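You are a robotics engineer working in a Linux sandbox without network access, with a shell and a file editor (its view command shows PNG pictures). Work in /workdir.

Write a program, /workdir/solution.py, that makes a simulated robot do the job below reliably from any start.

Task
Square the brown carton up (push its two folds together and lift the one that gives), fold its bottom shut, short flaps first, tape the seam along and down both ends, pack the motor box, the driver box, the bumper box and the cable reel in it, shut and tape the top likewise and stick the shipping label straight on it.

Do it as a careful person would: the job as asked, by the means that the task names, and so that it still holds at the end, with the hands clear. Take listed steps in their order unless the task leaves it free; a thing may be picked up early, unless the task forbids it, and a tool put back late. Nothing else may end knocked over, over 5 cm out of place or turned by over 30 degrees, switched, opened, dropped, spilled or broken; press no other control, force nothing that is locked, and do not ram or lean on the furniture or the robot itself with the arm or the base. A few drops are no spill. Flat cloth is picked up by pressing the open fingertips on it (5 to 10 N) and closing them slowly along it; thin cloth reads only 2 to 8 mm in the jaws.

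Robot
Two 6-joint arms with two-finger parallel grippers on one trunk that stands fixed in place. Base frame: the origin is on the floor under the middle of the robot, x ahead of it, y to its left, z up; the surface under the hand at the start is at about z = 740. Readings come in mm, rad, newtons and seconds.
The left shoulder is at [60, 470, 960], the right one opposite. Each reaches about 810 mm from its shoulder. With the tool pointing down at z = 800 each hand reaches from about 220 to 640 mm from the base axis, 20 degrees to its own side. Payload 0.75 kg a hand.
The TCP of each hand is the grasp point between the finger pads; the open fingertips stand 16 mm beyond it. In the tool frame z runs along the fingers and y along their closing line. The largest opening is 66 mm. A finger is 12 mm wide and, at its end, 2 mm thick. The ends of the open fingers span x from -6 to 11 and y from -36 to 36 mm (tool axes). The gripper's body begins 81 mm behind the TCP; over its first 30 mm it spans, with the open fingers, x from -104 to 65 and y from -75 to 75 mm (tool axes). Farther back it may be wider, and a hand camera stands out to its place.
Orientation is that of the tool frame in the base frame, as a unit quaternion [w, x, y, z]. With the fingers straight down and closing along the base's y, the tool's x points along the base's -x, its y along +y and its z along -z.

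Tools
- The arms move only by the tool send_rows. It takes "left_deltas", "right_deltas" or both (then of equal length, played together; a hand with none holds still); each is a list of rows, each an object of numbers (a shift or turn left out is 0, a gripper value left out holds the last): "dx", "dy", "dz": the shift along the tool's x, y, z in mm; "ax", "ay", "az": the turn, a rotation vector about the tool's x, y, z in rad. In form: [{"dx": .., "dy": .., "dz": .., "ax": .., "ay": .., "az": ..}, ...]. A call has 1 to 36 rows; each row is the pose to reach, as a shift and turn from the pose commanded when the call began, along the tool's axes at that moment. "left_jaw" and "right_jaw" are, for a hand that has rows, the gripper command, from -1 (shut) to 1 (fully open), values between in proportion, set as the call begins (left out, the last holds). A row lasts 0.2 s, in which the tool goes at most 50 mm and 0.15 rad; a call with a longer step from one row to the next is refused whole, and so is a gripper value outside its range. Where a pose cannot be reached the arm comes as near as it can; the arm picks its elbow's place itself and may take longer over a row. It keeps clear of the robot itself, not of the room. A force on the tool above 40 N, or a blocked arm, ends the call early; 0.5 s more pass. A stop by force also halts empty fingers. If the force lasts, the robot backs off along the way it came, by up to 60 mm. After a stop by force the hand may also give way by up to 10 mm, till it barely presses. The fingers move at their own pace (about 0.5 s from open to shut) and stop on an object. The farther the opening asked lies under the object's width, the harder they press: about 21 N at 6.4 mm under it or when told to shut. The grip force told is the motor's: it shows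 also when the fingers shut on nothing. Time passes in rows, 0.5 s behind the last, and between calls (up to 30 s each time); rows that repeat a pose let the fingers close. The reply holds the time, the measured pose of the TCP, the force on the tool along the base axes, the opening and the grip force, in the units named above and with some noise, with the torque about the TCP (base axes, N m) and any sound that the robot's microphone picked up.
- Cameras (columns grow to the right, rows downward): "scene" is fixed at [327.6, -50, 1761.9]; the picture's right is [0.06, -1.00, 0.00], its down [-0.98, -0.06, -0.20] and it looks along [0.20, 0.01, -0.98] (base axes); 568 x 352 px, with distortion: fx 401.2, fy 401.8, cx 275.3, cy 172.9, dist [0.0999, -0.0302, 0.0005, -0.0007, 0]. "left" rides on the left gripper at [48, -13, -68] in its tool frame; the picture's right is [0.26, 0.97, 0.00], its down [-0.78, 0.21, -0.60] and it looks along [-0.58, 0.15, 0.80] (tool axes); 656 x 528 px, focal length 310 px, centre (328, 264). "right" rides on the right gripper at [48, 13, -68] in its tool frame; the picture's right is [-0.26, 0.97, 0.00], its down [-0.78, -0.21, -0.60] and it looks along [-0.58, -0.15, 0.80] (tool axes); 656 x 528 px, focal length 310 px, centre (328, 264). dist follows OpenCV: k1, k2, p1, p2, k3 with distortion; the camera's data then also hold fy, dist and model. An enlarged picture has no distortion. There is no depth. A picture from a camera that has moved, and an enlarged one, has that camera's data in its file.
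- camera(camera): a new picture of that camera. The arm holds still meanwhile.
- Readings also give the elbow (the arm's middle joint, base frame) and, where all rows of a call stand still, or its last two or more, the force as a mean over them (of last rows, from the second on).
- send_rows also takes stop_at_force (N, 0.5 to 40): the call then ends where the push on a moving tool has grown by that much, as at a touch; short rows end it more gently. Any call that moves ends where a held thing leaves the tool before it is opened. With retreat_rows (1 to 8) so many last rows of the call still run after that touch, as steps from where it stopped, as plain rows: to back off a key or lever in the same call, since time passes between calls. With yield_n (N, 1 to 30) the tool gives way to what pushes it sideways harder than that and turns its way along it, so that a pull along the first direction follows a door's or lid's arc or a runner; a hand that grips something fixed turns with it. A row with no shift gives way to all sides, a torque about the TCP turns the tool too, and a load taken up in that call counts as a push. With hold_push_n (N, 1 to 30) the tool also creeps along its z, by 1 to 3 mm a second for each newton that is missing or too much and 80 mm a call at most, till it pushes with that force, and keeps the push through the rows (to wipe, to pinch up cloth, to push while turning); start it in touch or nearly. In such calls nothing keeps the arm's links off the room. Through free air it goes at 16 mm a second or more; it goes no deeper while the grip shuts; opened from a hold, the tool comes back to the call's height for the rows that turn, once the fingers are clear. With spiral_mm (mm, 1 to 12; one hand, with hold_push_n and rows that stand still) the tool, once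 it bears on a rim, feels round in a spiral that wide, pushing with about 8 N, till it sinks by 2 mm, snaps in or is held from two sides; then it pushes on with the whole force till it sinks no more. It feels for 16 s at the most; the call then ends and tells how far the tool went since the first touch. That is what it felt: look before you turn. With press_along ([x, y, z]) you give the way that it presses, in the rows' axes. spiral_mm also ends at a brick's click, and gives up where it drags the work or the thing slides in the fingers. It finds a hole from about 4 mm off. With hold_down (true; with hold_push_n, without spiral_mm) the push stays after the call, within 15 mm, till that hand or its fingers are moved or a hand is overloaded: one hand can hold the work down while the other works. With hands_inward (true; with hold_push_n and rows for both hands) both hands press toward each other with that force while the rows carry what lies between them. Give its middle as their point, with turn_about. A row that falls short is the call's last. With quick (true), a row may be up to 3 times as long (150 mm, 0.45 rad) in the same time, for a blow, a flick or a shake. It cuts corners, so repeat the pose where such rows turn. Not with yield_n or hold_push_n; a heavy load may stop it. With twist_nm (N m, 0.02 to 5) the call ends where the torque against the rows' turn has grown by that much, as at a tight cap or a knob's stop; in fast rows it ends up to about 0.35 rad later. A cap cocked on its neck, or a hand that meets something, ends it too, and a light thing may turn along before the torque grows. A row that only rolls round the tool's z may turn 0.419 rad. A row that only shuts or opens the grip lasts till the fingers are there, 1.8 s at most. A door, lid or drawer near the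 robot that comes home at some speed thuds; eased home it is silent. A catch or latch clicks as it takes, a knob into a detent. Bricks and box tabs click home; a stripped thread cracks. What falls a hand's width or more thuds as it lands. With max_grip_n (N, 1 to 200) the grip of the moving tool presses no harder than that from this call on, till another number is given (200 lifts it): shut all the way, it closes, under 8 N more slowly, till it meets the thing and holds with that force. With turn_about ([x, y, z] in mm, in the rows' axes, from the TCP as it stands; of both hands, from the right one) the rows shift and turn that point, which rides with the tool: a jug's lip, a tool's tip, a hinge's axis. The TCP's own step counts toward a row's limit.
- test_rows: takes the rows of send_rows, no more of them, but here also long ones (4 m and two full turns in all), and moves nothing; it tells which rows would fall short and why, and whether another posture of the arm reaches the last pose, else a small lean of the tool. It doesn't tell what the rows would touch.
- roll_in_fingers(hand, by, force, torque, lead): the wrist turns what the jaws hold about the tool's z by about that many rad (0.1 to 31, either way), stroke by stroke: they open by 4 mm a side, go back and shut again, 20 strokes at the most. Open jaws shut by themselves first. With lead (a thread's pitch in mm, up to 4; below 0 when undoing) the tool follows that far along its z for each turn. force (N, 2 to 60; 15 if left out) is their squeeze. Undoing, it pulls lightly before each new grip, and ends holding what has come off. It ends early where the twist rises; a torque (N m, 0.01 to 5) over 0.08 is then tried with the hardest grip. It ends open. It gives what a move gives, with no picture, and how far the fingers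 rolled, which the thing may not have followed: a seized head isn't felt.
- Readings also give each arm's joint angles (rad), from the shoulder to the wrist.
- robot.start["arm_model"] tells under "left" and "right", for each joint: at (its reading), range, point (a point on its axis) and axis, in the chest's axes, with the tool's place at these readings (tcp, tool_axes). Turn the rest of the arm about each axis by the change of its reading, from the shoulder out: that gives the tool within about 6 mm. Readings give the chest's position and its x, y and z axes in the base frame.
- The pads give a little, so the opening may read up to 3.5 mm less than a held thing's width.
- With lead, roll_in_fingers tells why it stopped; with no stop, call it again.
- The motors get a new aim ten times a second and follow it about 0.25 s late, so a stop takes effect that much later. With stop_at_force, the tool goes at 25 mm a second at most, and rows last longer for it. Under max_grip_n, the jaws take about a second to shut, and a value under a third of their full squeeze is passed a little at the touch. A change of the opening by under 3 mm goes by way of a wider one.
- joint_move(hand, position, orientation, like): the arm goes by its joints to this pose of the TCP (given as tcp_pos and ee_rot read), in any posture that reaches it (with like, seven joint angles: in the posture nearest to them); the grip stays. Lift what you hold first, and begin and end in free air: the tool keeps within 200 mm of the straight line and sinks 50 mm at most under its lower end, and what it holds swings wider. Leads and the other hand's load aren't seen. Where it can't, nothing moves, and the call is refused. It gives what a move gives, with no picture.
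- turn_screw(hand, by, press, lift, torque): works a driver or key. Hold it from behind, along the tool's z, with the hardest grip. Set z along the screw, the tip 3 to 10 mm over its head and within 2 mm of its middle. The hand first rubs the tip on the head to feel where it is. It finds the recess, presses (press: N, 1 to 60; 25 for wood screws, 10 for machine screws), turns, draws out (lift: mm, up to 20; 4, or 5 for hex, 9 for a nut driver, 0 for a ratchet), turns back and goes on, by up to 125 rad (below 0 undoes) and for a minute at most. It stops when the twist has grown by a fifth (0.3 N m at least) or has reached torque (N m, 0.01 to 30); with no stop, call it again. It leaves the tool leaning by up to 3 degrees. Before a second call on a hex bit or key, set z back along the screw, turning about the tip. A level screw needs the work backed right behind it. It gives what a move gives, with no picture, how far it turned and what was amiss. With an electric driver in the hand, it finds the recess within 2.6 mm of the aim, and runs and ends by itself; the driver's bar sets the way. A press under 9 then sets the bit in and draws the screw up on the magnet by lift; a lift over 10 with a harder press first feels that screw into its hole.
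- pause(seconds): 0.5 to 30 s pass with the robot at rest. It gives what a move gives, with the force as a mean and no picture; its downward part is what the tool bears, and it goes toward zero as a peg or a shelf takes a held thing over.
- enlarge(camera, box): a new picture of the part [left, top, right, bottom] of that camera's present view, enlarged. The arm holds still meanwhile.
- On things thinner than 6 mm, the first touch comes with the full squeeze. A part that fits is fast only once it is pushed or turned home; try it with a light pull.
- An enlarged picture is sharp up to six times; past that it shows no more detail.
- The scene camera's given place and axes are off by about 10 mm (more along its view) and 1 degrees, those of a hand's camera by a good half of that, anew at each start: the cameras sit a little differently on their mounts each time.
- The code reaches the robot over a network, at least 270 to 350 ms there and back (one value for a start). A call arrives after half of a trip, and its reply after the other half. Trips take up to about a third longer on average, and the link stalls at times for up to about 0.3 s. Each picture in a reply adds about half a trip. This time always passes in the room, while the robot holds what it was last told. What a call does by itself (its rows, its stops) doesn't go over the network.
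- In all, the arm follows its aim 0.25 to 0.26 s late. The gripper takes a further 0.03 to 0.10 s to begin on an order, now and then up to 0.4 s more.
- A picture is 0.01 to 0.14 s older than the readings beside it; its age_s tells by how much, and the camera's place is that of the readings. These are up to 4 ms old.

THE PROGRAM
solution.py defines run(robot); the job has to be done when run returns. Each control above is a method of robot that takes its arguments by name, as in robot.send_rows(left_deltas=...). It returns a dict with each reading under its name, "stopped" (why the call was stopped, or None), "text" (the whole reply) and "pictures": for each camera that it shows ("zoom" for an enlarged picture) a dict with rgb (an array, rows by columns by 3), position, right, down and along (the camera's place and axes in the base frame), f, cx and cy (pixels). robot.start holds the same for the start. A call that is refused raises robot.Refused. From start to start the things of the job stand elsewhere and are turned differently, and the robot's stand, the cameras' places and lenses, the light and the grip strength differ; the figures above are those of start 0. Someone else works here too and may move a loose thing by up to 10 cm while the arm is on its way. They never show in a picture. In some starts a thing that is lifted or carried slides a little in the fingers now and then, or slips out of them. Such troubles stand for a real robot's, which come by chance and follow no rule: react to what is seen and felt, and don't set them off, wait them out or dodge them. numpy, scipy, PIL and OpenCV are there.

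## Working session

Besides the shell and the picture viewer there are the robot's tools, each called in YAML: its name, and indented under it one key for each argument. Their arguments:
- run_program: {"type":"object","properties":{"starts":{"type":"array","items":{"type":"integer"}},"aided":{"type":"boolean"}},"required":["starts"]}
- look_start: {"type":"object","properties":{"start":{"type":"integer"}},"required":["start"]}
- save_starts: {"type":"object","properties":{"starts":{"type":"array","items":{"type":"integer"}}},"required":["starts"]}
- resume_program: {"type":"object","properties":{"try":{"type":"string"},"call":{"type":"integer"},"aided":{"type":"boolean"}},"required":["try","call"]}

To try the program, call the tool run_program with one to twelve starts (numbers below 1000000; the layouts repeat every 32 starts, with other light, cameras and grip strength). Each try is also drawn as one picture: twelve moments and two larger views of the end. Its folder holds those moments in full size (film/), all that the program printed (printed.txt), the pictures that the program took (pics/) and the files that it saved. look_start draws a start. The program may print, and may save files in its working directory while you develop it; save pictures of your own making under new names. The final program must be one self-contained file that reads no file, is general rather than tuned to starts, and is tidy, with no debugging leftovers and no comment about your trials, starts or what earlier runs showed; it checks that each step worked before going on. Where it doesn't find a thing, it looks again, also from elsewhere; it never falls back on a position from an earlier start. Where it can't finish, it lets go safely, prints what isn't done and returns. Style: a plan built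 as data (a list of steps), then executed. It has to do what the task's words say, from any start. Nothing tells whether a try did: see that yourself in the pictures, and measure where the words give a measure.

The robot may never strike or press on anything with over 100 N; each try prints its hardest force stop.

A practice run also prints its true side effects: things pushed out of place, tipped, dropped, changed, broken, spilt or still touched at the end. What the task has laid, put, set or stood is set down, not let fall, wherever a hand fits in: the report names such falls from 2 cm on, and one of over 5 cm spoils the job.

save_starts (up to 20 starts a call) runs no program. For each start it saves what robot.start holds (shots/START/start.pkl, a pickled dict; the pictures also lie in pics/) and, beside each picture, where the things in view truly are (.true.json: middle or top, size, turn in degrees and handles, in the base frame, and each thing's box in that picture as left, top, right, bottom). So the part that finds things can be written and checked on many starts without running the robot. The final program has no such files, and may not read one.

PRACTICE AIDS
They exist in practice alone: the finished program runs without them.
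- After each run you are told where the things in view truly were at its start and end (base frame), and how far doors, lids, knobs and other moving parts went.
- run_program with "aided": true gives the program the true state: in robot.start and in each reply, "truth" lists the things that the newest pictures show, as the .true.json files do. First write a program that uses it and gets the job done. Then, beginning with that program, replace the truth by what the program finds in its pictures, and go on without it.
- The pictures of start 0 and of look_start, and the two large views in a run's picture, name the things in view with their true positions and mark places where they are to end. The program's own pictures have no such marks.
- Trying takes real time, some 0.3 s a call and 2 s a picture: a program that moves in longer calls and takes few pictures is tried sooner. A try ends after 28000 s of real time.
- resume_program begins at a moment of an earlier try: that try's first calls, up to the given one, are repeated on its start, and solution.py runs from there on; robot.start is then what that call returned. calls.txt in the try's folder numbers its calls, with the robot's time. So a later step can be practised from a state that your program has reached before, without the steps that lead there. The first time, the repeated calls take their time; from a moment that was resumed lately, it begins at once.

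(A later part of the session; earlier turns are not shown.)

run_program:
  starts: [0,10,42]
  aided: true

```text
start 0: the program ran to its end; ended at 223 s after 105 calls; force stops 0; side effects: none; picture: runs/056_start0/film.png
truly, at the start (base frame, mm): motor box middle [410.0, 20.0, 759.0], turned -157.0 degrees; brown carton inside top [489.0, -190.0, 818.0], turned -88.0 degrees; driver box middle [425.0, 108.0, 751.0], turned 159.0 degrees; bumper box middle [428.0, 198.0, 756.0], turned 180.0 degrees; cable reel middle [541.0, 239.0, 757.0], turned 179.0 degrees; shipping label middle [655.0, 112.0, 815.0], turned -118.0 degrees; brown carton left bottom flap middle [447.0, -156.0, 748.0], turned to 0.0 degrees (shut 90.0, open 0.0); brown carton front bottom flap middle [445.0, -191.0, 742.0], turned to 0.0 degrees (shut 90.0, open 0.0); brown carton left wall middle [530.0, -154.0, 748.0], turned to 2.0 degrees (shut 90.0, open 0.0); brown carton back bottom flap middle [449.0, -341.0, 751.0], turned to 0.0 degrees (shut 90.0, open 0.0); brown carton back wall middle [535.0, -339.0, 751.0], turned to 178.0 degrees (shut 90.0, open 0.0); brown carton left top flap middle [612.0, -151.0, 748.0], turned to 0.0 degrees (shut 90.0, open 0.0); brown carton front top flap middle [617.0, -186.0, 742.0], turned to 0.0 degrees (shut 90.0, open 0.0); brown carton back top flap middle [622.0, -336.0, 751.0], turned to 0.0 degrees (shut 90.0, open 0.0); label feeder middle [678.0, 100.0, 777.0], turned -118.0 degrees; red tape gun middle [527.0, -537.0, 769.0], turned -3.0 degrees
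truly, at the end (base frame, mm): brown carton middle [315.0, -156.0, 860.0], turned -94.0 degrees; motor box middle [409.0, 264.0, 759.0], turned -30.0 degrees; brown carton inside top [390.0, -162.0, 904.0], turned -94.0 degrees; driver box middle [495.0, 340.0, 751.0], turned -152.0 degrees; bumper box middle [394.0, 341.0, 756.0], turned -156.0 degrees; cable reel middle [541.0, 239.0, 757.0], turned 179.0 degrees; shipping label middle [655.0, 112.0, 815.0], turned -118.0 degrees; brown carton left bottom flap middle [397.0, -41.0, 945.0], turned to 0.7 degrees (shut 90.0, open 0.0); brown carton left wall middle [399.0, -40.0, 862.0], turned to 97.7 degrees (shut 90.0, open 0.0); brown carton back wall middle [468.0, -147.0, 864.0], turned to 82.3 degrees (shut 90.0, open 0.0); brown carton back bottom flap middle [465.0, -147.0, 950.0], turned to 0.9 degrees (shut 90.0, open 0.0); brown carton left top flap middle [402.0, -40.0, 780.0], turned to 0.0 degrees (shut 90.0, open 0.0); brown carton back top flap middle [470.0, -147.0, 778.0], turned to 1.4 degrees (shut 90.0, open 0.0); brown carton front bottom flap middle [312.0, -156.0, 946.0], turned to 0.0 degrees (shut 90.0, open 0.0); brown carton right bottom flap middle [381.0, -262.0, 944.0], turned to 1.4 degrees (shut 90.0, open 0.0); brown carton right wall middle [384.0, -263.0, 862.0], turned to 97.7 degrees (shut 90.0, open 0.0)
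truly, parts that move: brown carton left bottom flap turns from 90 (shut) to 0 (open) degrees: 0 at the start, 0 to 0.7 on the way, 0.7 at the end; brown carton front bottom flap turns from 90 (shut) to 0 (open) degrees: 0 at the start, -0.1 to 0.6 on the way, 0 at the end; brown carton left wall turns from 90 (shut) to 0 (open) degrees: 2 at the start, 2 to 135 on the way, 97.7 at the end; brown carton back bottom flap turns from 90 (shut) to 0 (open) degrees: 0 at the start, 0 to 1 on the way, 0.9 at the end; brown carton back wall turns from 90 (shut) to 0 (open) degrees: 178 at the start, 45 to 178 on the way, 82.3 at the end; brown carton left top flap turns from 90 (shut) to 0 (open) degrees: 0 at the start, 0 to 0 on the way, 0 at the end; brown carton front top flap turns from 90 (shut) to 0 (open) degrees: 0 at the start, 0 to 0.5 on the way, 0.5 at the end; brown carton back top flap turns from 90 (shut) to 0 (open) degrees: 0 at the start, 0 to 1.4 on the way, 1.4 at the end

start 10: the program ran to its end; ended at 209 s after 98 calls; force stops 0; side effects: none; picture: runs/056_start10/film.png
truly, at the start (base frame, mm): brown carton middle [470.0, -125.0, 742.0], turned -90.0 degrees; motor box middle [311.0, 81.0, 759.0], turned -171.0 degrees; brown carton inside top [428.0, -125.0, 818.0], turned -90.0 degrees; driver box middle [320.0, 238.0, 751.0], turned 98.0 degrees; bumper box middle [414.0, 36.0, 756.0], turned -30.0 degrees; cable reel middle [467.0, 207.0, 757.0], turned -19.0 degrees; shipping label middle [600.0, 100.0, 815.0], turned -90.0 degrees; brown carton left bottom flap middle [388.0, -90.0, 748.0], turned to 0.0 degrees (shut 90.0, open 0.0); brown carton front bottom flap middle [384.0, -125.0, 742.0], turned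 to 0.0 degrees (shut 90.0, open 0.0); brown carton back bottom flap middle [384.0, -275.0, 751.0], turned to 0.0 degrees (shut 90.0, open 0.0); brown carton left wall middle [470.0, -90.0, 748.0], turned to 2.0 degrees (shut 90.0, open 0.0); brown carton back wall middle [470.0, -275.0, 751.0], turned to 178.0 degrees (shut 90.0, open 0.0); label feeder middle [626.0, 100.0, 777.0], turned -90.0 degrees; brown carton left top flap middle [552.0, -90.0, 748.0], turned to 0.0 degrees (shut 90.0, open 0.0); brown carton front top flap middle [556.0, -125.0, 742.0], turned to 0.0 degrees (shut 90.0, open 0.0); brown carton back top flap middle [556.0, -275.0, 751.0], turned to 0.0 degrees (shut 90.0, open 0.0)
truly, at the end (base frame, mm): brown carton middle [356.0, -160.0, 864.0], turned -86.0 degrees; motor box middle [322.0, 344.0, 759.0], turned -27.0 degrees; brown carton inside top [432.0, -155.0, 906.0], turned -86.0 degrees; driver box middle [320.0, 238.0, 751.0], turned 98.0 degrees; bumper box middle [403.0, 307.0, 756.0], turned 18.0 degrees; cable reel middle [467.0, 207.0, 757.0], turned -19.0 degrees; shipping label middle [600.0, 100.0, 815.0], turned -90.0 degrees; brown carton right bottom flap middle [438.0, -255.0, 946.0], turned to 1.2 degrees (shut 90.0, open 0.0); red tape gun middle [504.0, -513.0, 769.0], turned 5.0 degrees; brown carton right wall middle [439.0, -255.0, 864.0], turned to 98.2 degrees (shut 90.0, open 0.0)
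truly, parts that move: brown carton left bottom flap turns from 90 (shut) to 0 (open) degrees: 0 at the start, 0 to 2 on the way, 0.9 at the end; brown carton front bottom flap turns from 90 (shut) to 0 (open) degrees: 0 at the start, -0.1 to 0.3 on the way, 0 at the end; brown carton back bottom flap turns from 90 (shut) to 0 (open) degrees: 0 at the start, -0.1 to 0 on the way, -0.1 at the end; brown carton left wall turns from 90 (shut) to 0 (open) degrees: 2 at the start, 2 to 135 on the way, 98.2 at the end; brown carton back wall turns from 90 (shut) to 0 (open) degrees: 178 at the start, 45 to 178 on the way, 81.8 at the end; brown carton left top flap turns from 90 (shut) to 0 (open) degrees: 0 at the start, 0 to 0 on the way, -0 at the end; brown carton front top flap turns from 90 (shut) to 0 (open) degrees: 0 at the start, 0 to 0 on the way, 0 at the end; brown carton back top flap turns from 90 (shut) to 0 (open) degrees: 0 at the start, 0 to 1.5 on the way, 1.5 at the end

start 42: the program ran to its end; ended at 10 s after 10 calls; force stops 0; side effects: none; picture: runs/056_start42/film.png
truly, at the start (base frame, mm): motor box middle [311.0, 81.0, 759.0], turned -171.0 degrees; brown carton inside top [428.0, -125.0, 818.0], turned -90.0 degrees; driver box middle [320.0, 238.0, 751.0], turned 98.0 degrees; bumper box middle [414.0, 36.0, 756.0], turned -30.0 degrees; cable reel middle [467.0, 207.0, 757.0], turned -19.0 degrees; shipping label middle [600.0, 100.0, 815.0], turned -90.0 degrees; brown carton left bottom flap middle [388.0, -90.0, 748.0], turned to 0.0 degrees (shut 90.0, open 0.0); brown carton front bottom flap middle [384.0, -125.0, 742.0], turned to 0.0 degrees (shut 90.0, open 0.0); brown carton back bottom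 flap middle [384.0, -275.0, 751.0], turned to 0.0 degrees (shut 90.0, open 0.0); brown carton left wall middle [470.0, -90.0, 748.0], turned to 2.0 degrees (shut 90.0, open 0.0); brown carton back wall middle [470.0, -275.0, 751.0], turned to 178.0 degrees (shut 90.0, open 0.0); brown carton left top flap middle [552.0, -90.0, 748.0], turned to 0.0 degrees (shut 90.0, open 0.0); brown carton front top flap middle [556.0, -125.0, 742.0], turned to 0.0 degrees (shut 90.0, open 0.0); brown carton back top flap middle [556.0, -275.0, 751.0], turned to 0.0 degrees (shut 90.0, open 0.0); label feeder middle [626.0, 100.0, 777.0], turned -90.0 degrees
truly, at the end (base frame, mm): motor box middle [311.0, 81.0, 759.0], turned -171.0 degrees; brown carton inside top [428.0, -125.0, 818.0], turned -90.0 degrees; driver box middle [320.0, 238.0, 751.0], turned 98.0 degrees; bumper box middle [414.0, 36.0, 756.0], turned -30.0 degrees; cable reel middle [467.0, 207.0, 757.0], turned -19.0 degrees; shipping label middle [600.0, 100.0, 815.0], turned -90.0 degrees; red tape gun middle [504.0, -513.0, 769.0], turned 5.0 degrees
truly, parts that move: brown carton left bottom flap turns from 90 (shut) to 0 (open) degrees: 0 at the start, 0 to 0 on the way, 0 at the end; brown carton front bottom flap turns from 90 (shut) to 0 (open) degrees: 0 at the start, 0 to 0 on the way, 0 at the end; brown carton back bottom flap turns from 90 (shut) to 0 (open) degrees: 0 at the start, 0 to 0 on the way, 0 at the end; brown carton left wall turns from 90 (shut) to 0 (open) degrees: 2 at the start, 2 to 2 on the way, 2 at the end; brown carton back wall turns from 90 (shut) to 0 (open) degrees: 178 at the start, 178 to 178 on the way, 178 at the end; brown carton left top flap turns from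 90 (shut) to 0 (open) degrees: 0 at the start, 0 to 0 on the way, 0 at the end; brown carton front top flap turns from 90 (shut) to 0 (open) degrees: 0 at the start, 0 to 0 on the way, 0 at the end; brown carton back top flap turns from 90 (shut) to 0 (open) degrees: 0 at the start, 0 to 0 on the way, 0 at the end
```

```bash
cd /workdir; grep -v '^ *$' runs/056_start42/printed.txt | cut -c1-420; grep -v PIC runs/056_start10/log.txt | cut -c1-200 | grep -v "survey:\|set_aside\|clear_the"; sed -n '/== 4/,$p' runs/056_start0/log.txt | cut -c1-200
```

```text
== 0 plat call 0 t=0
left left hand would fall short: row 29, 30, 31, 32, 33, 34, 35, 36 (row 29: the arm would meet the robot's body; short by 4.0 mm and 0.0 rad; no clear posture reaches the last pose from here; it does with the tool turned by [-0.262, 0.279, -0.349] rad about the base axes)
[316, 130, 70, 66, 62, 58, 54, 50, 47, 43, 39, 35, 32, 28, 25, 21, 18, 16, 14, 11, 8, 5, 5, 4, 0, -3, -3, -3, -4, -4, -4, -4, -4, -4, -6, -10]
left left hand would fall short: row 19, 20, 21, 22, 23, 24, 25, 26, 27, 28, 29, 30, 31, 32, 33, 34, 35, 36 (row 19: the arm would meet the robot's body; short by 7.0 mm and 0.0 rad; no clear posture reaches the last pose from here)
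[298, 78, 43, 41, 38, 34, 30, 26, 22, 19, 15, 11, 7, 3, 2, 2, 2, 0, -2, -6, -10, -12, -12, -12, -16, -20, -24, -28, -32, -36, -40, -44, -48, -52, -56, -60]
right right hand would fall short: row 2, 3, 4, 5, 6, 7, 8, 9, 10, 11, 12, 13, 14, 15, 16, 17, 18, 19, 20, 21, 22, 23, 24, 25, 26, 27, 28, 29, 30, 31, 32, 33, 34, 35, 36 (row 2: joint 6 at its end (1 is at the shoulder); short by 22.0 mm and 0.733 rad; another posture of the arm reaches the last pose)
[194, 114, 69, 65, 61, 57, 54, 50, 46, 42, 38, 35, 31, 27, 24, 21, 18, 15, 13, 9, 5, 1, -2, -5, -5, -5, -9, -13, -17, -21, -25, -25, -25, -25, -25, -25]
left left hand would fall short: row 30, 31, 32, 33, 34, 35, 36 (row 30: the arm would meet the robot's body; short by 5.0 mm and 0.0 rad; no clear posture reaches the last pose from here; it does with the tool turned by [-0.192, 0.192, 0.0] rad about the base axes)
[238, 137, 100, 96, 92, 88, 84, 80, 76, 72, 68, 64, 60, 56, 52, 48, 44, 40, 36, 32, 28, 24, 20, 16, 12, 8, 4, 0, -4, -5, -5, -5, -5, -5, -5, -5]
left every row is in reach
[240, 166, 136, 132, 128, 124, 120, 116, 112, 108, 104, 100, 96, 92, 88, 84, 80, 76, 72, 68, 64, 60, 56, 52, 48, 44, 40, 36, 32, 28, 24, 20, 16, 12, 8, 4]
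left left hand would fall short: row 31, 32, 33, 34, 35, 36 (row 31: the arm would meet the robot's body; short by 5.0 mm and 0.0 rad; no clear posture reaches the last pose from here)
[257, 211, 111, 107, 103, 99, 95, 91, 87, 83, 79, 75, 71, 67, 63, 59, 55, 51, 47, 43, 39, 35, 31, 27, 23, 19, 15, 11, 7, 3, -1, -5, -9, -13, -17, -21]
left every row is in reach
[282, 157, 111, 107, 104, 101, 98, 95, 92, 89, 86, 84, 81, 78, 75, 72, 69, 66, 63, 60, 58, 55, 52, 49, 45, 42, 40, 37, 35, 33, 30, 26, 23, 19, 16, 14]
{'stopped': None, 'time': 0.0, 'chest position': [-0.1, 0.1, 959.9], 'chest axes': [[1.0, 0.0, 0.0], [0.0, 1.0, 0.0], [0.0, 0.0, 1.0]]}
Done.
== 0 find everything call 0 t=0
   SEEN scene 0.83 motor box [295,72,759] ERR [-15.6,-8.8,0.0] yaw -0 tilt 0
   SEEN scene 0.93 brown carton [454,-209,747] h90 [2,0,0,0,0,0,0,0,0] ERR [-15.7,-9.2,0.4] 0.1deg z[1.0,0.0,0.0] true [2,0,-99,-99,-99,0,0,0,-99]
   SEEN scene 0.97 label feeder [597,96,816] ERR [-2.5,-4.1,0.5] yaw -0 tilt 0
   SEEN scene 0.94 tape gun [537,-502,769] ERR [-2.6,-1.5,0.0] yaw 0 tilt 0
   SEEN scene 0.96 bumper box [412,32,756] ERR [-1.6,-3.8,0.0] yaw -0 tilt 0
   SEEN scene 0.99 driver box [319,234,751] ERR [-1.0,-4.4,0.0] yaw 0 tilt 0
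   SEEN scene 0.93 motor box [310,77,759] ERR [-1.0,-3.6,0.0] yaw -0 tilt 0
   SEEN scene 0.95 cable reel [465,203,757] ERR [-1.6,-4.2,0.0] yaw 18 tilt 0
== 1 clear the way call 30 t=43
   SEEN scene 0.91 motor box [309,79,759] ERR [-2.2,-1.7,0.0] yaw -0 tilt 0
  [32 t=64] pick:1185 |l [309,76,832] e[-0.7,0.3,-0.3] F[-3,6,0] w66
   SEEN left 0.99 motor box [309,78,759] ERR [-2.5,-2.8,0.0] yaw -0 tilt 0
  [34 t=66] pick:1187 |l [308,76,771] e[-1.0,0.8,-0.5] F[1,1,2] w66
  [35 t=68] pick:1188 |l [308,75,771] e[-0.9,0.6,-1.0] F[0,0,4] w51
  [36 t=69] pick:1191 |l [309,73,804] e[0.1,-1.5,1.6] F[0,1,-4] w51
  [38 t=77] put:1199 |l [323,344,773] e[1.3,1.1,0.6] F[1,-1,7] w51
  [39 t=78] put:1202 |l [323,344,772] e[1.2,1.2,-0.3] F[1,-2,2] w65
  [40 t=80] put:1203 |l [323,343,822] e[1.6,0.3,-0.2] F[-1,1,-4] w65
   SEEN scene 0.95 motor box [320,343,759] ERR [-2.5,-1.5,0.0] yaw 0 tilt 0
   SEEN scene 0.97 bumper box [411,34,756] ERR [-2.5,-2.0,0.0] yaw -0 tilt 0
  [44 t=90] pick:1185 |l [411,30,829] e[-3.7,-2.6,2.8] F[-6,7,0] w65
   SEEN left 0.99 bumper box [412,34,756] ERR [-2.2,-1.9,0.0] yaw -0 tilt 0
  [46 t=93] pick:1187 |l [412,31,765] e[-2.4,-1.2,-0.6] F[1,0,2] w65
  [47 t=95] pick:1188 |l [412,31,764] e[-2.6,-1.2,-1.7] F[-1,1,4] w44
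  [48 t=96] pick:1191 |l [414,29,801] e[-0.4,-2.8,5.2] F[-1,0,-4] w44
  [50 t=101] put:1199 |l [404,305,766] e[1.1,3.9,-0.5] F[1,0,2] w44
  [51 t=103] put:1202 |l [405,305,765] e[1.5,3.5,-0.9] F[2,-1,2] w58
  [52 t=104] put:1203 |l [406,303,818] e[2.6,1.9,1.5] F[-1,-1,-4] w58
   SEEN scene 0.99 bumper box [401,305,756] ERR [-1.9,-2.1,0.0] yaw 1 tilt 0
== 2 draw the flat carton into reach call 54 t=108
   SEEN scene 0.97 brown carton [467,-202,747] h90 [2,0,0,0,0,0,0,0,0]
  [56 t=117] drag_flat:1266 |l [400,-54,794] e[-2.5,-3.8,-0.8] F[-5,7,2] w0 |r [469,-316,797] e[1.4,0.8,-0.7] F[-5,-3,1] w0
  [57 t=118] drag_flat:1267 |l [401,-53,770] e[-1.9,-3.2,1.4] F[-3,6,2] w0 |r [468,-317,772] e[0.7,0.0,0.1] F[1,0,1] w0
  [58 t=120] drag_flat:1268 |l [401,-53,766] e[-2.4,-3.1,0.8] F[-4,4,5] w0 |r [467,-317,769] e[-0.2,-0.3,0.8] F[-2,-2,8] w0
  [59 t=124] drag_flat:1269 |l [465,-68,764] e[2.2,3.1,0.6] F[-6,8,6] w0 |r [392,-332,769] e[1.1,2.5,1.2] F[4,4,2] w0
  [60 t=125] drag_flat:1270 |l [465,-69,803] e[2.4,2.2,0.2] F[3,-5,-4] w0 |r [392,-335,810] e[1.3,-0.2,1.8] F[0,1,-3] w0
   SEEN scene 0.95 brown carton [460,-237,747] h63 [2,0,0,0,0,0,0,0,0] ERR [-3.0,-2.2,0.4] 0.2deg z[0.9,-0.4,-0.0] true [2,0,0,-99,0,0,0,0,-99]
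== 3 square the carton up call 61 t=125
   SEEN scene 0.99 brown carton [460,-237,747] h63 [2,0,0,0,0,0,0,0,0] ERR [-2.9,-2.1,0.4] 0.2deg z[0.9,-0.4,-0.0] true [2,0,0,-99,0,0,0,0,-99]
  [63 t=130] square_up:1291 |l [387,-61,801] e[0.4,-2.2,9.3] F[1,-1,3] w0 |r [362,-383,809] e[2.1,-0.8,1.0] F[5,2,-2] w66
  [64 t=132] square_up:1292 |l [386,-61,762] e[-0.6,-1.9,0.0] F[-3,6,2] w0 |r [357,-382,778] e[-2.2,-0.5,-0.9] F[0,0,3] w66
  [65 t=133] square_up:1293 |l [384,-61,750] e[-2.5,-1.7,-1.8] F[-2,7,5] w0 |r [359,-384,771] e[-0.7,-1.8,0.1] F[-1,-2,8] w66
  [66 t=134] square_up:1295 |l [384,-63,759] e[-2.3,-3.9,3.0] F[2,-4,-4] w0 |r [358,-384,770] e[-1.9,-2.5,-1.5] F[0,1,-1] w66
  [67 t=136] square_up:1296 |l [404,-68,756] e[0.2,-0.9,0.2] F[-2,7,3] w0
  [68 t=138] square_up:1297 |l [404,-68,754] e[0.7,-0.4,-0.0] F[-2,3,5] w0
  [69 t=140] square_up:1300 |l [405,-67,753] e[1.2,-0.1,-0.9] F[-2,5,13] w0 |r [366,-368,771] e[-0.5,-0.5,0.1] F[-6,-5,2] w66
  [70 t=145] square_up:1301 |r [433,-240,915] e[2.2,-0.5,2.6] F[-5,-6,0] w66
  [71 t=147] square_up:1302 |r [455,-193,885] e[0.5,-0.5,0.4] F[-5,-4,2] w66
  [72 t=149] square_up:1303 |l [378,-54,792] e[0.0,-0.1,2.0] F[3,-8,-5] w0
  [73 t=151] square_up:1304 |r [468,-167,854] e[0.5,0.1,2.0] F[-7,-5,6] w66
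  [75 t=166] square_up:1306 |r [420,-261,944] e[0.6,0.4,1.5] F[6,2,0] w66
   SEEN scene 0.92 brown carton [500,-167,819] h62 [92,1,-3,0,-3,1,0,0,0] ERR [-2.3,-1.7,0.3] 0.1deg z[0.9,-0.5,-0.0] true [92,0,0,0,0,-99,0,0,-99]
== 4 stand it bottom up call 76 t=166
   SEEN scene 0.92 brown carton [499,-167,819] h62 [92,1,-4,3,-4,2,0,0,0] ERR [-2.5,-1.9,0.3] 0.1deg z[0.9,-0.5,-0.0] true [92,0,0,0,0,-99,0,0,-99]
  [78 t=173] stand:1338 |l [536,-15,863] e[4.8,1.3,0.6] F[-11,7,2] w0 |r [394,-284,859] e[0.9,0.5,-0.1] F[0,1,2] w0
  [79 t=175] stand:1339 |l [521,-37,842] e[-0.0,-1.8,0.1] F[-10,8,1] w0 |r [404,-266,840] e[0.9,-0.3,0.5] F[-4,-3,2] w0
  [80 t=177] stand:1343 |l [523,-35,840] e[2.0,0.2,-1.9] F[2,11,1] w0 |r [406,-265,840] e[2.4,0.4,0.5] F[-8,-10,2] w0
  [81 t=179] stand:1343 |l [490,-62,950] e[-30.7,-26.7,6.2] F[-1,3,-3] w0 |r [405,-256,947] e[0.7,8.9,6.1] F[-1,-1,-4] w0
  [82 t=181] stand:1343 |l [455,-53,947] e[-25.7,-21.2,3.4] F[8,-6,-1] w0 |r [413,-269,946] e[-3.5,12.6,5.3] F[-5,-1,1] w0
  [83 t=183] stand:1343 |l [420,-52,949] e[-17.9,-17.4,5.3] F[6,-5,-1] w0 |r [423,-276,944] e[-8.1,15.7,2.7] F[-5,0,0] w0
  [84 t=184] stand:1343 |l [384,-55,951] e[-12.2,-11.9,6.8] F[4,-7,-1] w0 |r [434,-279,942] e[-11.3,17.0,1.2] F[-6,-1,0] w0
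  [85 t=186] stand:1343 |l [353,-67,953] e[-2.1,-8.8,8.9] F[-3,7,0] w0 |r [446,-276,942] e[-12.7,17.9,0.4] F[-5,0,1] w0
  [86 t=188] stand:1343 |l [324,-83,952] e[6.9,-4.2,8.0] F[-2,7,1] w0 |r [456,-269,941] e[-14.1,16.6,0.3] F[-6,-2,0] w0
  [87 t=189] stand:1343 |l [299,-103,950] e[15.9,0.8,5.6] F[-2,10,-1] w0 |r [463,-255,941] e[-14.7,16.8,-0.2] F[-6,-1,0] w0
  [88 t=190] stand:1343 |l [299,-102,940] e[15.6,1.3,5.3] F[0,-2,3] w0 |r [465,-255,935] e[-13.0,17.1,2.4] F[2,0,3] w0
  [89 t=191] stand:1343 |l [307,-90,939] e[13.7,2.0,6.1] F[2,-11,-1] w0 |r [474,-243,932] e[-14.1,17.2,1.9] F[-7,-3,0] w0
  [90 t=193] stand:1343 |l [316,-79,934] e[12.6,1.6,5.3] F[2,-10,-1] w0 |r [482,-230,929] e[-16.4,19.1,2.4] F[-8,-2,0] w0
  [91 t=194] stand:1343 |l [325,-71,934] e[11.6,-0.8,9.7] F[0,-10,0] w0 |r [491,-221,923] e[-16.6,17.2,1.9] F[-9,-2,1] w0
  [92 t=195] stand:1343 |l [333,-60,927] e[10.5,-0.9,8.9] F[2,-10,0] w0 |r [503,-211,922] e[-15.0,16.6,6.1] F[-8,-3,2] w0
  [93 t=196] stand:1343 |l [340,-50,921] e[7.8,-1.3,9.3] F[1,-9,0] w0 |r [507,-195,911] e[-19.8,22.6,3.1] F[-9,-3,0] w0
  [94 t=198] stand:1344 |l [337,-47,917] e[5.2,1.1,5.7] F[3,-7,-1] w0 |r [526,-214,909] e[-1.8,4.0,0.8] F[-9,-2,0] w0
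  [95 t=199] stand:1345 |l [314,-33,923] e[0.2,-0.5,2.0] F[2,-8,-2] w0 |r [545,-234,919] e[-0.3,0.0,0.5] F[-12,-2,0] w0
   SEEN scene 0.85 brown carton [429,-146,864] h94 [98,1,-1,2,1,0,2,0,0] ERR [-1.8,-2.5,-0.0] 0.2deg z[0.0,0.0,-1.0] true [98,1,0,1,0,0,-99,0,-99]
FAILED the carton is off its spot
  [97 t=202] withdraw:1561 |l [313,-34,954] e[-0.8,-1.6,2.8] F[-1,0,-3] w0 |r [545,-234,950] e[-0.7,0.2,1.8] F[-1,0,-3] w0
  [98 t=209] withdraw:1562 |l [249,578,1082] e[-1.1,-2.4,2.0] F[4,1,2] w0 |r [249,-581,1079] e[-1.0,-0.9,-0.8] F[3,-2,2] w0
stopped at 4 call 98
== 4 stand it bottom up call 88 t=192
   PIC 35 n=89 scene stand:1323
   SEEN scene 0.94 brown carton [516,-159,819] h69 [93,2,-6,1,-2,2,-2,1,0] ERR [4.1,0.4,0.3] 0.3deg z[0.9,-0.4,-0.0] true [92,0,0,0,0,-99,0,0,-99]
  [90 t=200] stand:1338 |l [531,-2,860] e[2.7,3.3,-2.2] F[1,0,2] w0 |r [426,-288,860] e[0.6,-0.2,0.5] F[0,0,2] w0
  [91 t=201] stand:1339 |l [523,-25,843] e[1.6,-0.5,1.2] F[-6,5,1] w0 |r [435,-269,840] e[2.5,-0.5,0.3] F[-4,-3,2] w0
  [92 t=203] stand:1343 |l [523,-25,842] e[2.2,0.0,0.2] F[-4,15,1] w0 |r [435,-267,840] e[2.3,0.7,0.7] F[-8,-10,2] w0
  [93 t=206] stand:1343 |l [494,-49,949] e[-26.6,-23.8,5.2] F[0,1,-3] w0 |r [431,-255,947] e[-2.2,12.2,5.7] F[-1,0,-4] w0
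  [94 t=207] stand:1343 |l [458,-39,951] e[-20.4,-18.9,7.0] F[7,-6,-1] w0 |r [443,-259,945] e[-6.8,16.3,3.4] F[-4,-1,1] w0
  [95 t=209] stand:1343 |l [424,-34,952] e[-12.1,-13.4,8.1] F[5,-6,-1] w0 |r [457,-257,944] e[-9.9,18.9,2.7] F[-4,0,0] w0
  [96 t=211] stand:1343 |l [387,-39,953] e[-7.5,-10.2,9.0] F[4,-6,-1] w0 |r [471,-250,943] e[-12.8,20.3,1.8] F[-5,1,0] w0
  [97 t=212] stand:1343 |l [357,-49,952] e[2.0,-6.3,7.9] F[-2,7,0] w0 |r [483,-236,941] e[-15.4,20.6,0.1] F[-6,-2,1] w0
  [98 t=214] stand:1343 |l [331,-63,949] e[11.0,0.2,5.2] F[-2,8,0] w0 |r [493,-218,942] e[-16.0,20.2,0.7] F[-8,-3,0] w0
  [99 t=215] stand:1343 |l [331,-62,940] e[10.7,1.1,4.7] F[0,-2,4] w0 |r [494,-218,933] e[-15.1,20.1,1.3] F[1,0,2] w0
  [100 t=216] stand:1343 |l [343,-50,938] e[11.7,2.3,5.5] F[2,-8,-1] w0 |r [502,-205,931] e[-17.5,21.6,0.7] F[-8,-3,0] w0
  [101 t=217] stand:1343 |l [352,-40,936] e[10.4,0.9,6.9] F[3,-8,-2] w0 |r [511,-191,928] e[-19.2,24.8,1.4] F[-9,-3,0] w0
  [102 t=219] stand:1343 |l [361,-29,930] e[9.3,1.1,5.8] F[2,-8,-1] w0 |r [521,-180,923] e[-19.2,25.5,1.7] F[-10,-4,0] w0
  [103 t=220] stand:1343 |l [371,-20,925] e[9.6,0.3,6.7] F[3,-8,-2] w0 |r [530,-168,918] e[-20.4,27.1,2.0] F[-10,-3,0] w0
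  [104 t=221] stand:1343 |l [379,-10,918] e[7.9,-0.1,6.4] F[3,-8,-2] w0 |r [539,-157,910] e[-20.7,28.6,1.5] F[-12,-4,-1] w0
  [105 t=223] stand:1344 |l [375,-7,914] e[3.9,2.1,2.7] F[4,-8,-2] w0 |r [558,-182,909] e[-2.3,4.2,0.5] F[-8,-2,0] w0
  [105 t=223] stand:1345 |l [375,-7,914] e[21.2,-14.6,-7.3] F[4,-8,-2] w0 |r [558,-182,909] e[-19.5,20.8,-9.5] F[-8,-2,0] w0
FAILED the right arm cannot reach [ 578. -203.  918.]
  [105 t=223] withdraw:1561 |l [375,-7,914] e[21.2,-14.6,-37.3] F[4,-8,-2] w0 |r [558,-182,909] e[-19.5,20.8,-19.5] F[-8,-2,0] w0
  [105 t=223] withdraw:1561 |l [375,-7,914] e[21.2,-14.6,-67.3] F[4,-8,-2] w0 |r [558,-182,909] e[-19.5,20.8,-29.5] F[-8,-2,0] w0
```

View /workdir/runs/056_start10/film.png

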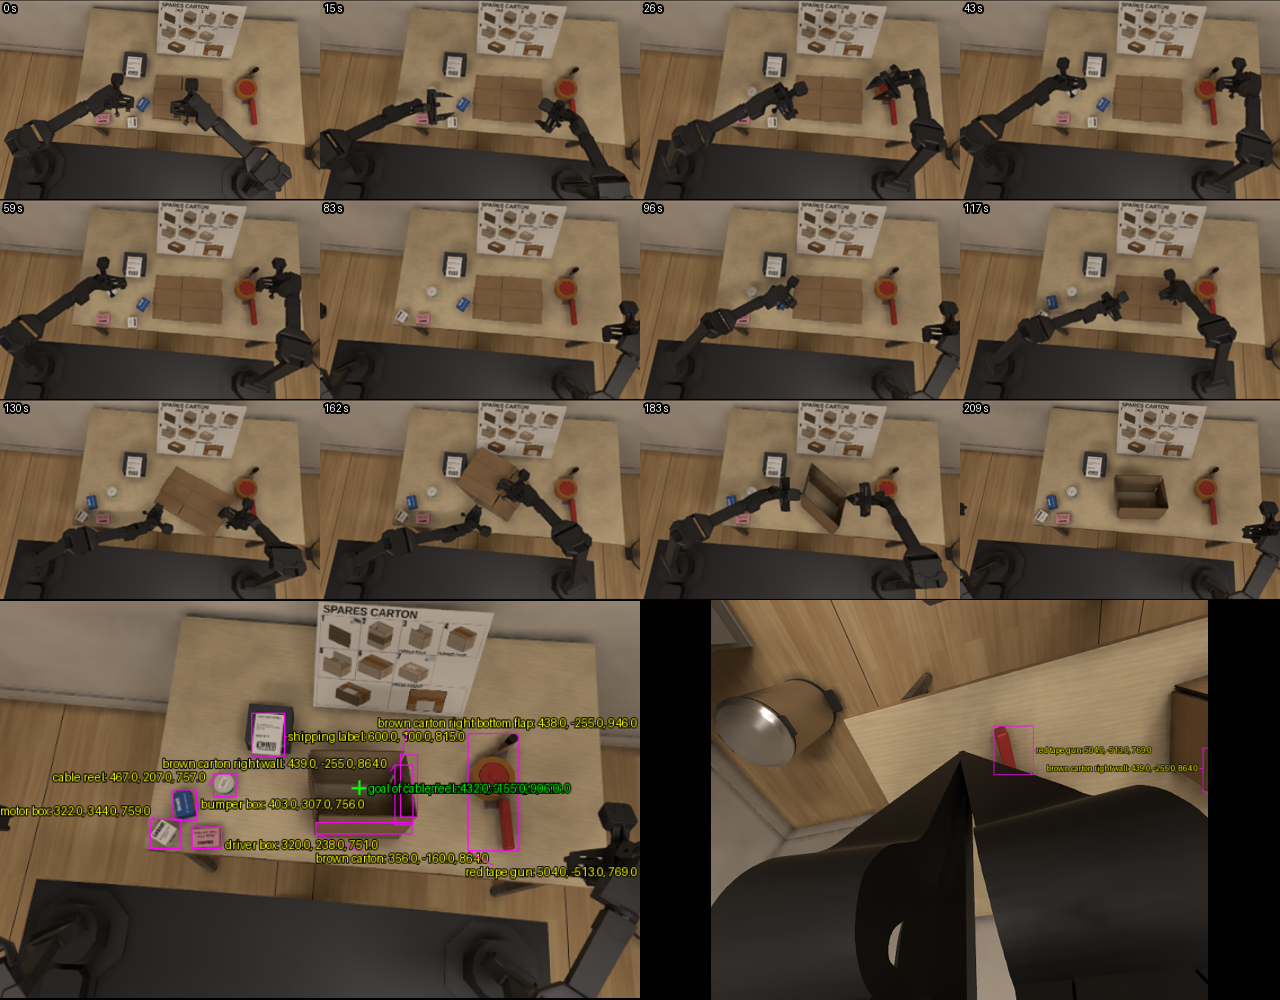

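```bash
cd /workdir; sed -n '/^def main/,$p' runs/033_start10/solution.py | head -32; grep -v '^ *$' runs/033_start10/printed.txt | head -14 | cut -c1-200; sed 's/l.back-carton5@put:9. 2.9; //g; s/plat l@stand:23. -[0-9.]*;* *//g' /tmp/d3.txt | sed 's/jump r[^;]*;* *//g' | cut -c1-400
```

```text
def main(robot):
    b=Dev(robot,prev=('030_start10',28)); K=b.mem['K']
    grip=tip((0,77,-94),frame(vec(sin(22),0,cos(22)),y=-Y))
    b.move(left=backed(b.arms['left'].goal,60),right=raised(b.arms['right'].goal,30))
    yaw0=heading(K[:3,2]); end=vec(420,-145)
    def path(t):
        a=90*min(1,t/0.6); yaw=yaw0+(-130-yaw0)*np.interp(t,(0.3,0.92),(0,1))
        R=rot(Z,yaw)@rot(Y,a)@np.column_stack([Y,Z,X]); up=np.interp(t,(0.25,0.4,0.92,1),(0,1,1,0))
        return pose((*(K[:2,3]+(end-K[:2,3])*min(1,t/0.55)),TABLE+79*cos(a)+124*sin(a)+20*up),R)
    def H(t): return path(t)@pose((0,77,-102),rot(X,max(0,10-150*t)))@pose((0,-77,102))@grip
    b.travel(left=pose((330,150,1000),frame(lean(-60,30),y=rot(Z,-60)@Y)),right=raised(backed(H(0),55),70),right_jaw=0.0)
    b.move(right=[backed(H(0),50),H(0)],speed=70,tag='at'); b.jaws(right=0,rest=3,tag='pinch'); print(H(0)[:3,2]*100)
    for t0,t1 in((0,.6),(.6,1)):
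        b.move(right=[H(t) for t in np.linspace(t0,t1,16)[1:]],speed=100,tag=f't{t1}'); look(b); print(path(t1)[:3,3])
    b.jaws(right=30); b.move(right=backed(H(1),70)); F=face(look(b) if not dry(b) else path(1))
    RL,RR=hand(-35,21,-90),hand(100,16,90)
    def S(s,a,out=0): return F@tip((s*(112+out-35*sin(a)+3*cos(a)),20*s,-4+35*cos(a)+3*sin(a)),RL if s<0 else RR)
    b.travel(left=raised(S(-1,0,25),60),right=raised(S(1,0,25),60),left_jaw=-1,right_jaw=-1)
    b.move(left=S(-1,0,20),right=S(1,0,20),tag='out')
    a0=0
    for a1,t in((90,5),(20,0),(115,8),(40,0),(136,8),(60,0)):
        A=np.linspace(a0,a1,8); a0=a1
        b.move(left=[S(-1,a) for a in A],right=[S(1,a) for a in A],speed=40,tag=f'a{a1}')
        if t: b.call('pause',seconds=t)
        look(b)
[31 t=68] at |r p[379 -108 897] e[0.6 -0.1 0.1] F[-2 -4 3] w32.8
[32 t=70] pinch |r p[380 -105 901] e[1.5 2.9 3.6] F[-1 -1 5] w3.4
[ 98.   11.4 -16.1]
[33 t=76] t0.6 |r p[439 -218 991] e[-0.1 1.3 -1.5] F[5 6 0] w2.5
   K [425.8, -141.2, 879.5] x [0.95, 0.32, 0.0] z [0.01, -0.0, -1.0] th 88.8 bB-2 
[ 420. -145.  884.]
[35 t=80] t1 |r p[365 -197 976] e[-0.6 2.9 3.3] F[-1 0 9] w2.5
   K [423.0, -144.7, 864.0] x [0.76, -0.65, 0.0] z [0.0, 0.0, -1.0] th 88.8  
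[ 420. -145.  864.]
   K [423.0, -144.7, 864.0] x [0.76, -0.65, 0.0] z [0.0, 0.0, -1.0] th 88.8  
[41 t=90] out |l p[305 -69 959] e[-1.1 -2.8 1.2] F[1 -1 2] w0.0 |r p[538 -221 960] e[1.4 0.6 1.9] F[1 0 2] w0.0
[42 t=93] a90 |l p[342 -112 942] e[-7.9 -7.4 15.7] F[-1 -2 14] w0.0 |r p[518 -208 942] e[25.8 -25. 15.8] F[9 -7 13] w0.0
   K [424.2, -153.3, 864.0] x [0.76, -0.65, -0.0] z [-0.0, -0.0, -1.0] th 83.7 lB30 bB-6 rB59 
[45 t=102] a20 |l p[330 -89 960] e[-0.3 -1.6 3.3] F[6 -13 1] w0.0 |r p[512 -200 957] e[0. -0.1 0.2] F[-7 -4 -1] w0.0
16 t=737 n=240 
17 t=752 n=247 
18 t=739 n=241 jump l[-1.2  0.2  0.9]@pick:77 -0.7; 
19 t=735 n=240 
20 t=789 n=259 limit r5@stand:235 -0.049; 
21 t=732 n=241 EXPECT goods are left in the way@clear_the_way:137 0; jump l[-1.2  0.2  0.9]@pick:77 -0.68; TROUBLE the bumper box lay where the left hand could not take it@pack the bumper box pack:381 0; 
22 t=766 n=251 jump l[-1.2  0.2  0.9]@pick:77 -0.68; 
23 t=797 n=260 jump l[-1.2  0.2  0.9]@pick:77 -0.68; 
24 t=788 n=260 jump l[-1.2  0.2  0.9]@pick:77 -0.7; 
25 t=795 n=258 
26 t=754 n=250 l.fing-feeder0@pick:83 0.27; limit r3@stand:231 -0.022; limit r3@stand:235 -0.025; 
27 t=761 n=250 limit r5@stand:235 0.012; jump l[-1.2  0.2  1. ]@pick:77 -0.61; 
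28 t=773 n=258 jump l[-1.2  0.2  0.9]@pick:77 -0.68; 
29 t=740 n=244 
30 t=1027 n=330 jump l[-1.1  0.1  0.7]@pick:77 -1.1; TROUBLE the bumper box lay where the left hand could not take it@pack the bumper box pack:381 0; jump l[-1.9  0.1  1.6]@stand:230 -0.8; 
31 t=193 n=61 l.fing-feeder0@pick:83 0.27; TROUBLE the left arm cannot reach [494. -81. 921.]@stand it bottom up stand:235 0; TROUBLE the left arm cannot reach [494. -81. 921.]@fold the short bottom flaps fold_short_flaps:252 stand:230 0; TROUBLE the left arm cannot reach [ 589. -224.  960.]@fold the long bottom flaps fold_long_flaps:275 0; TROUBLE the left arm cannot reach [ 510. -139.  954.]@tap
```

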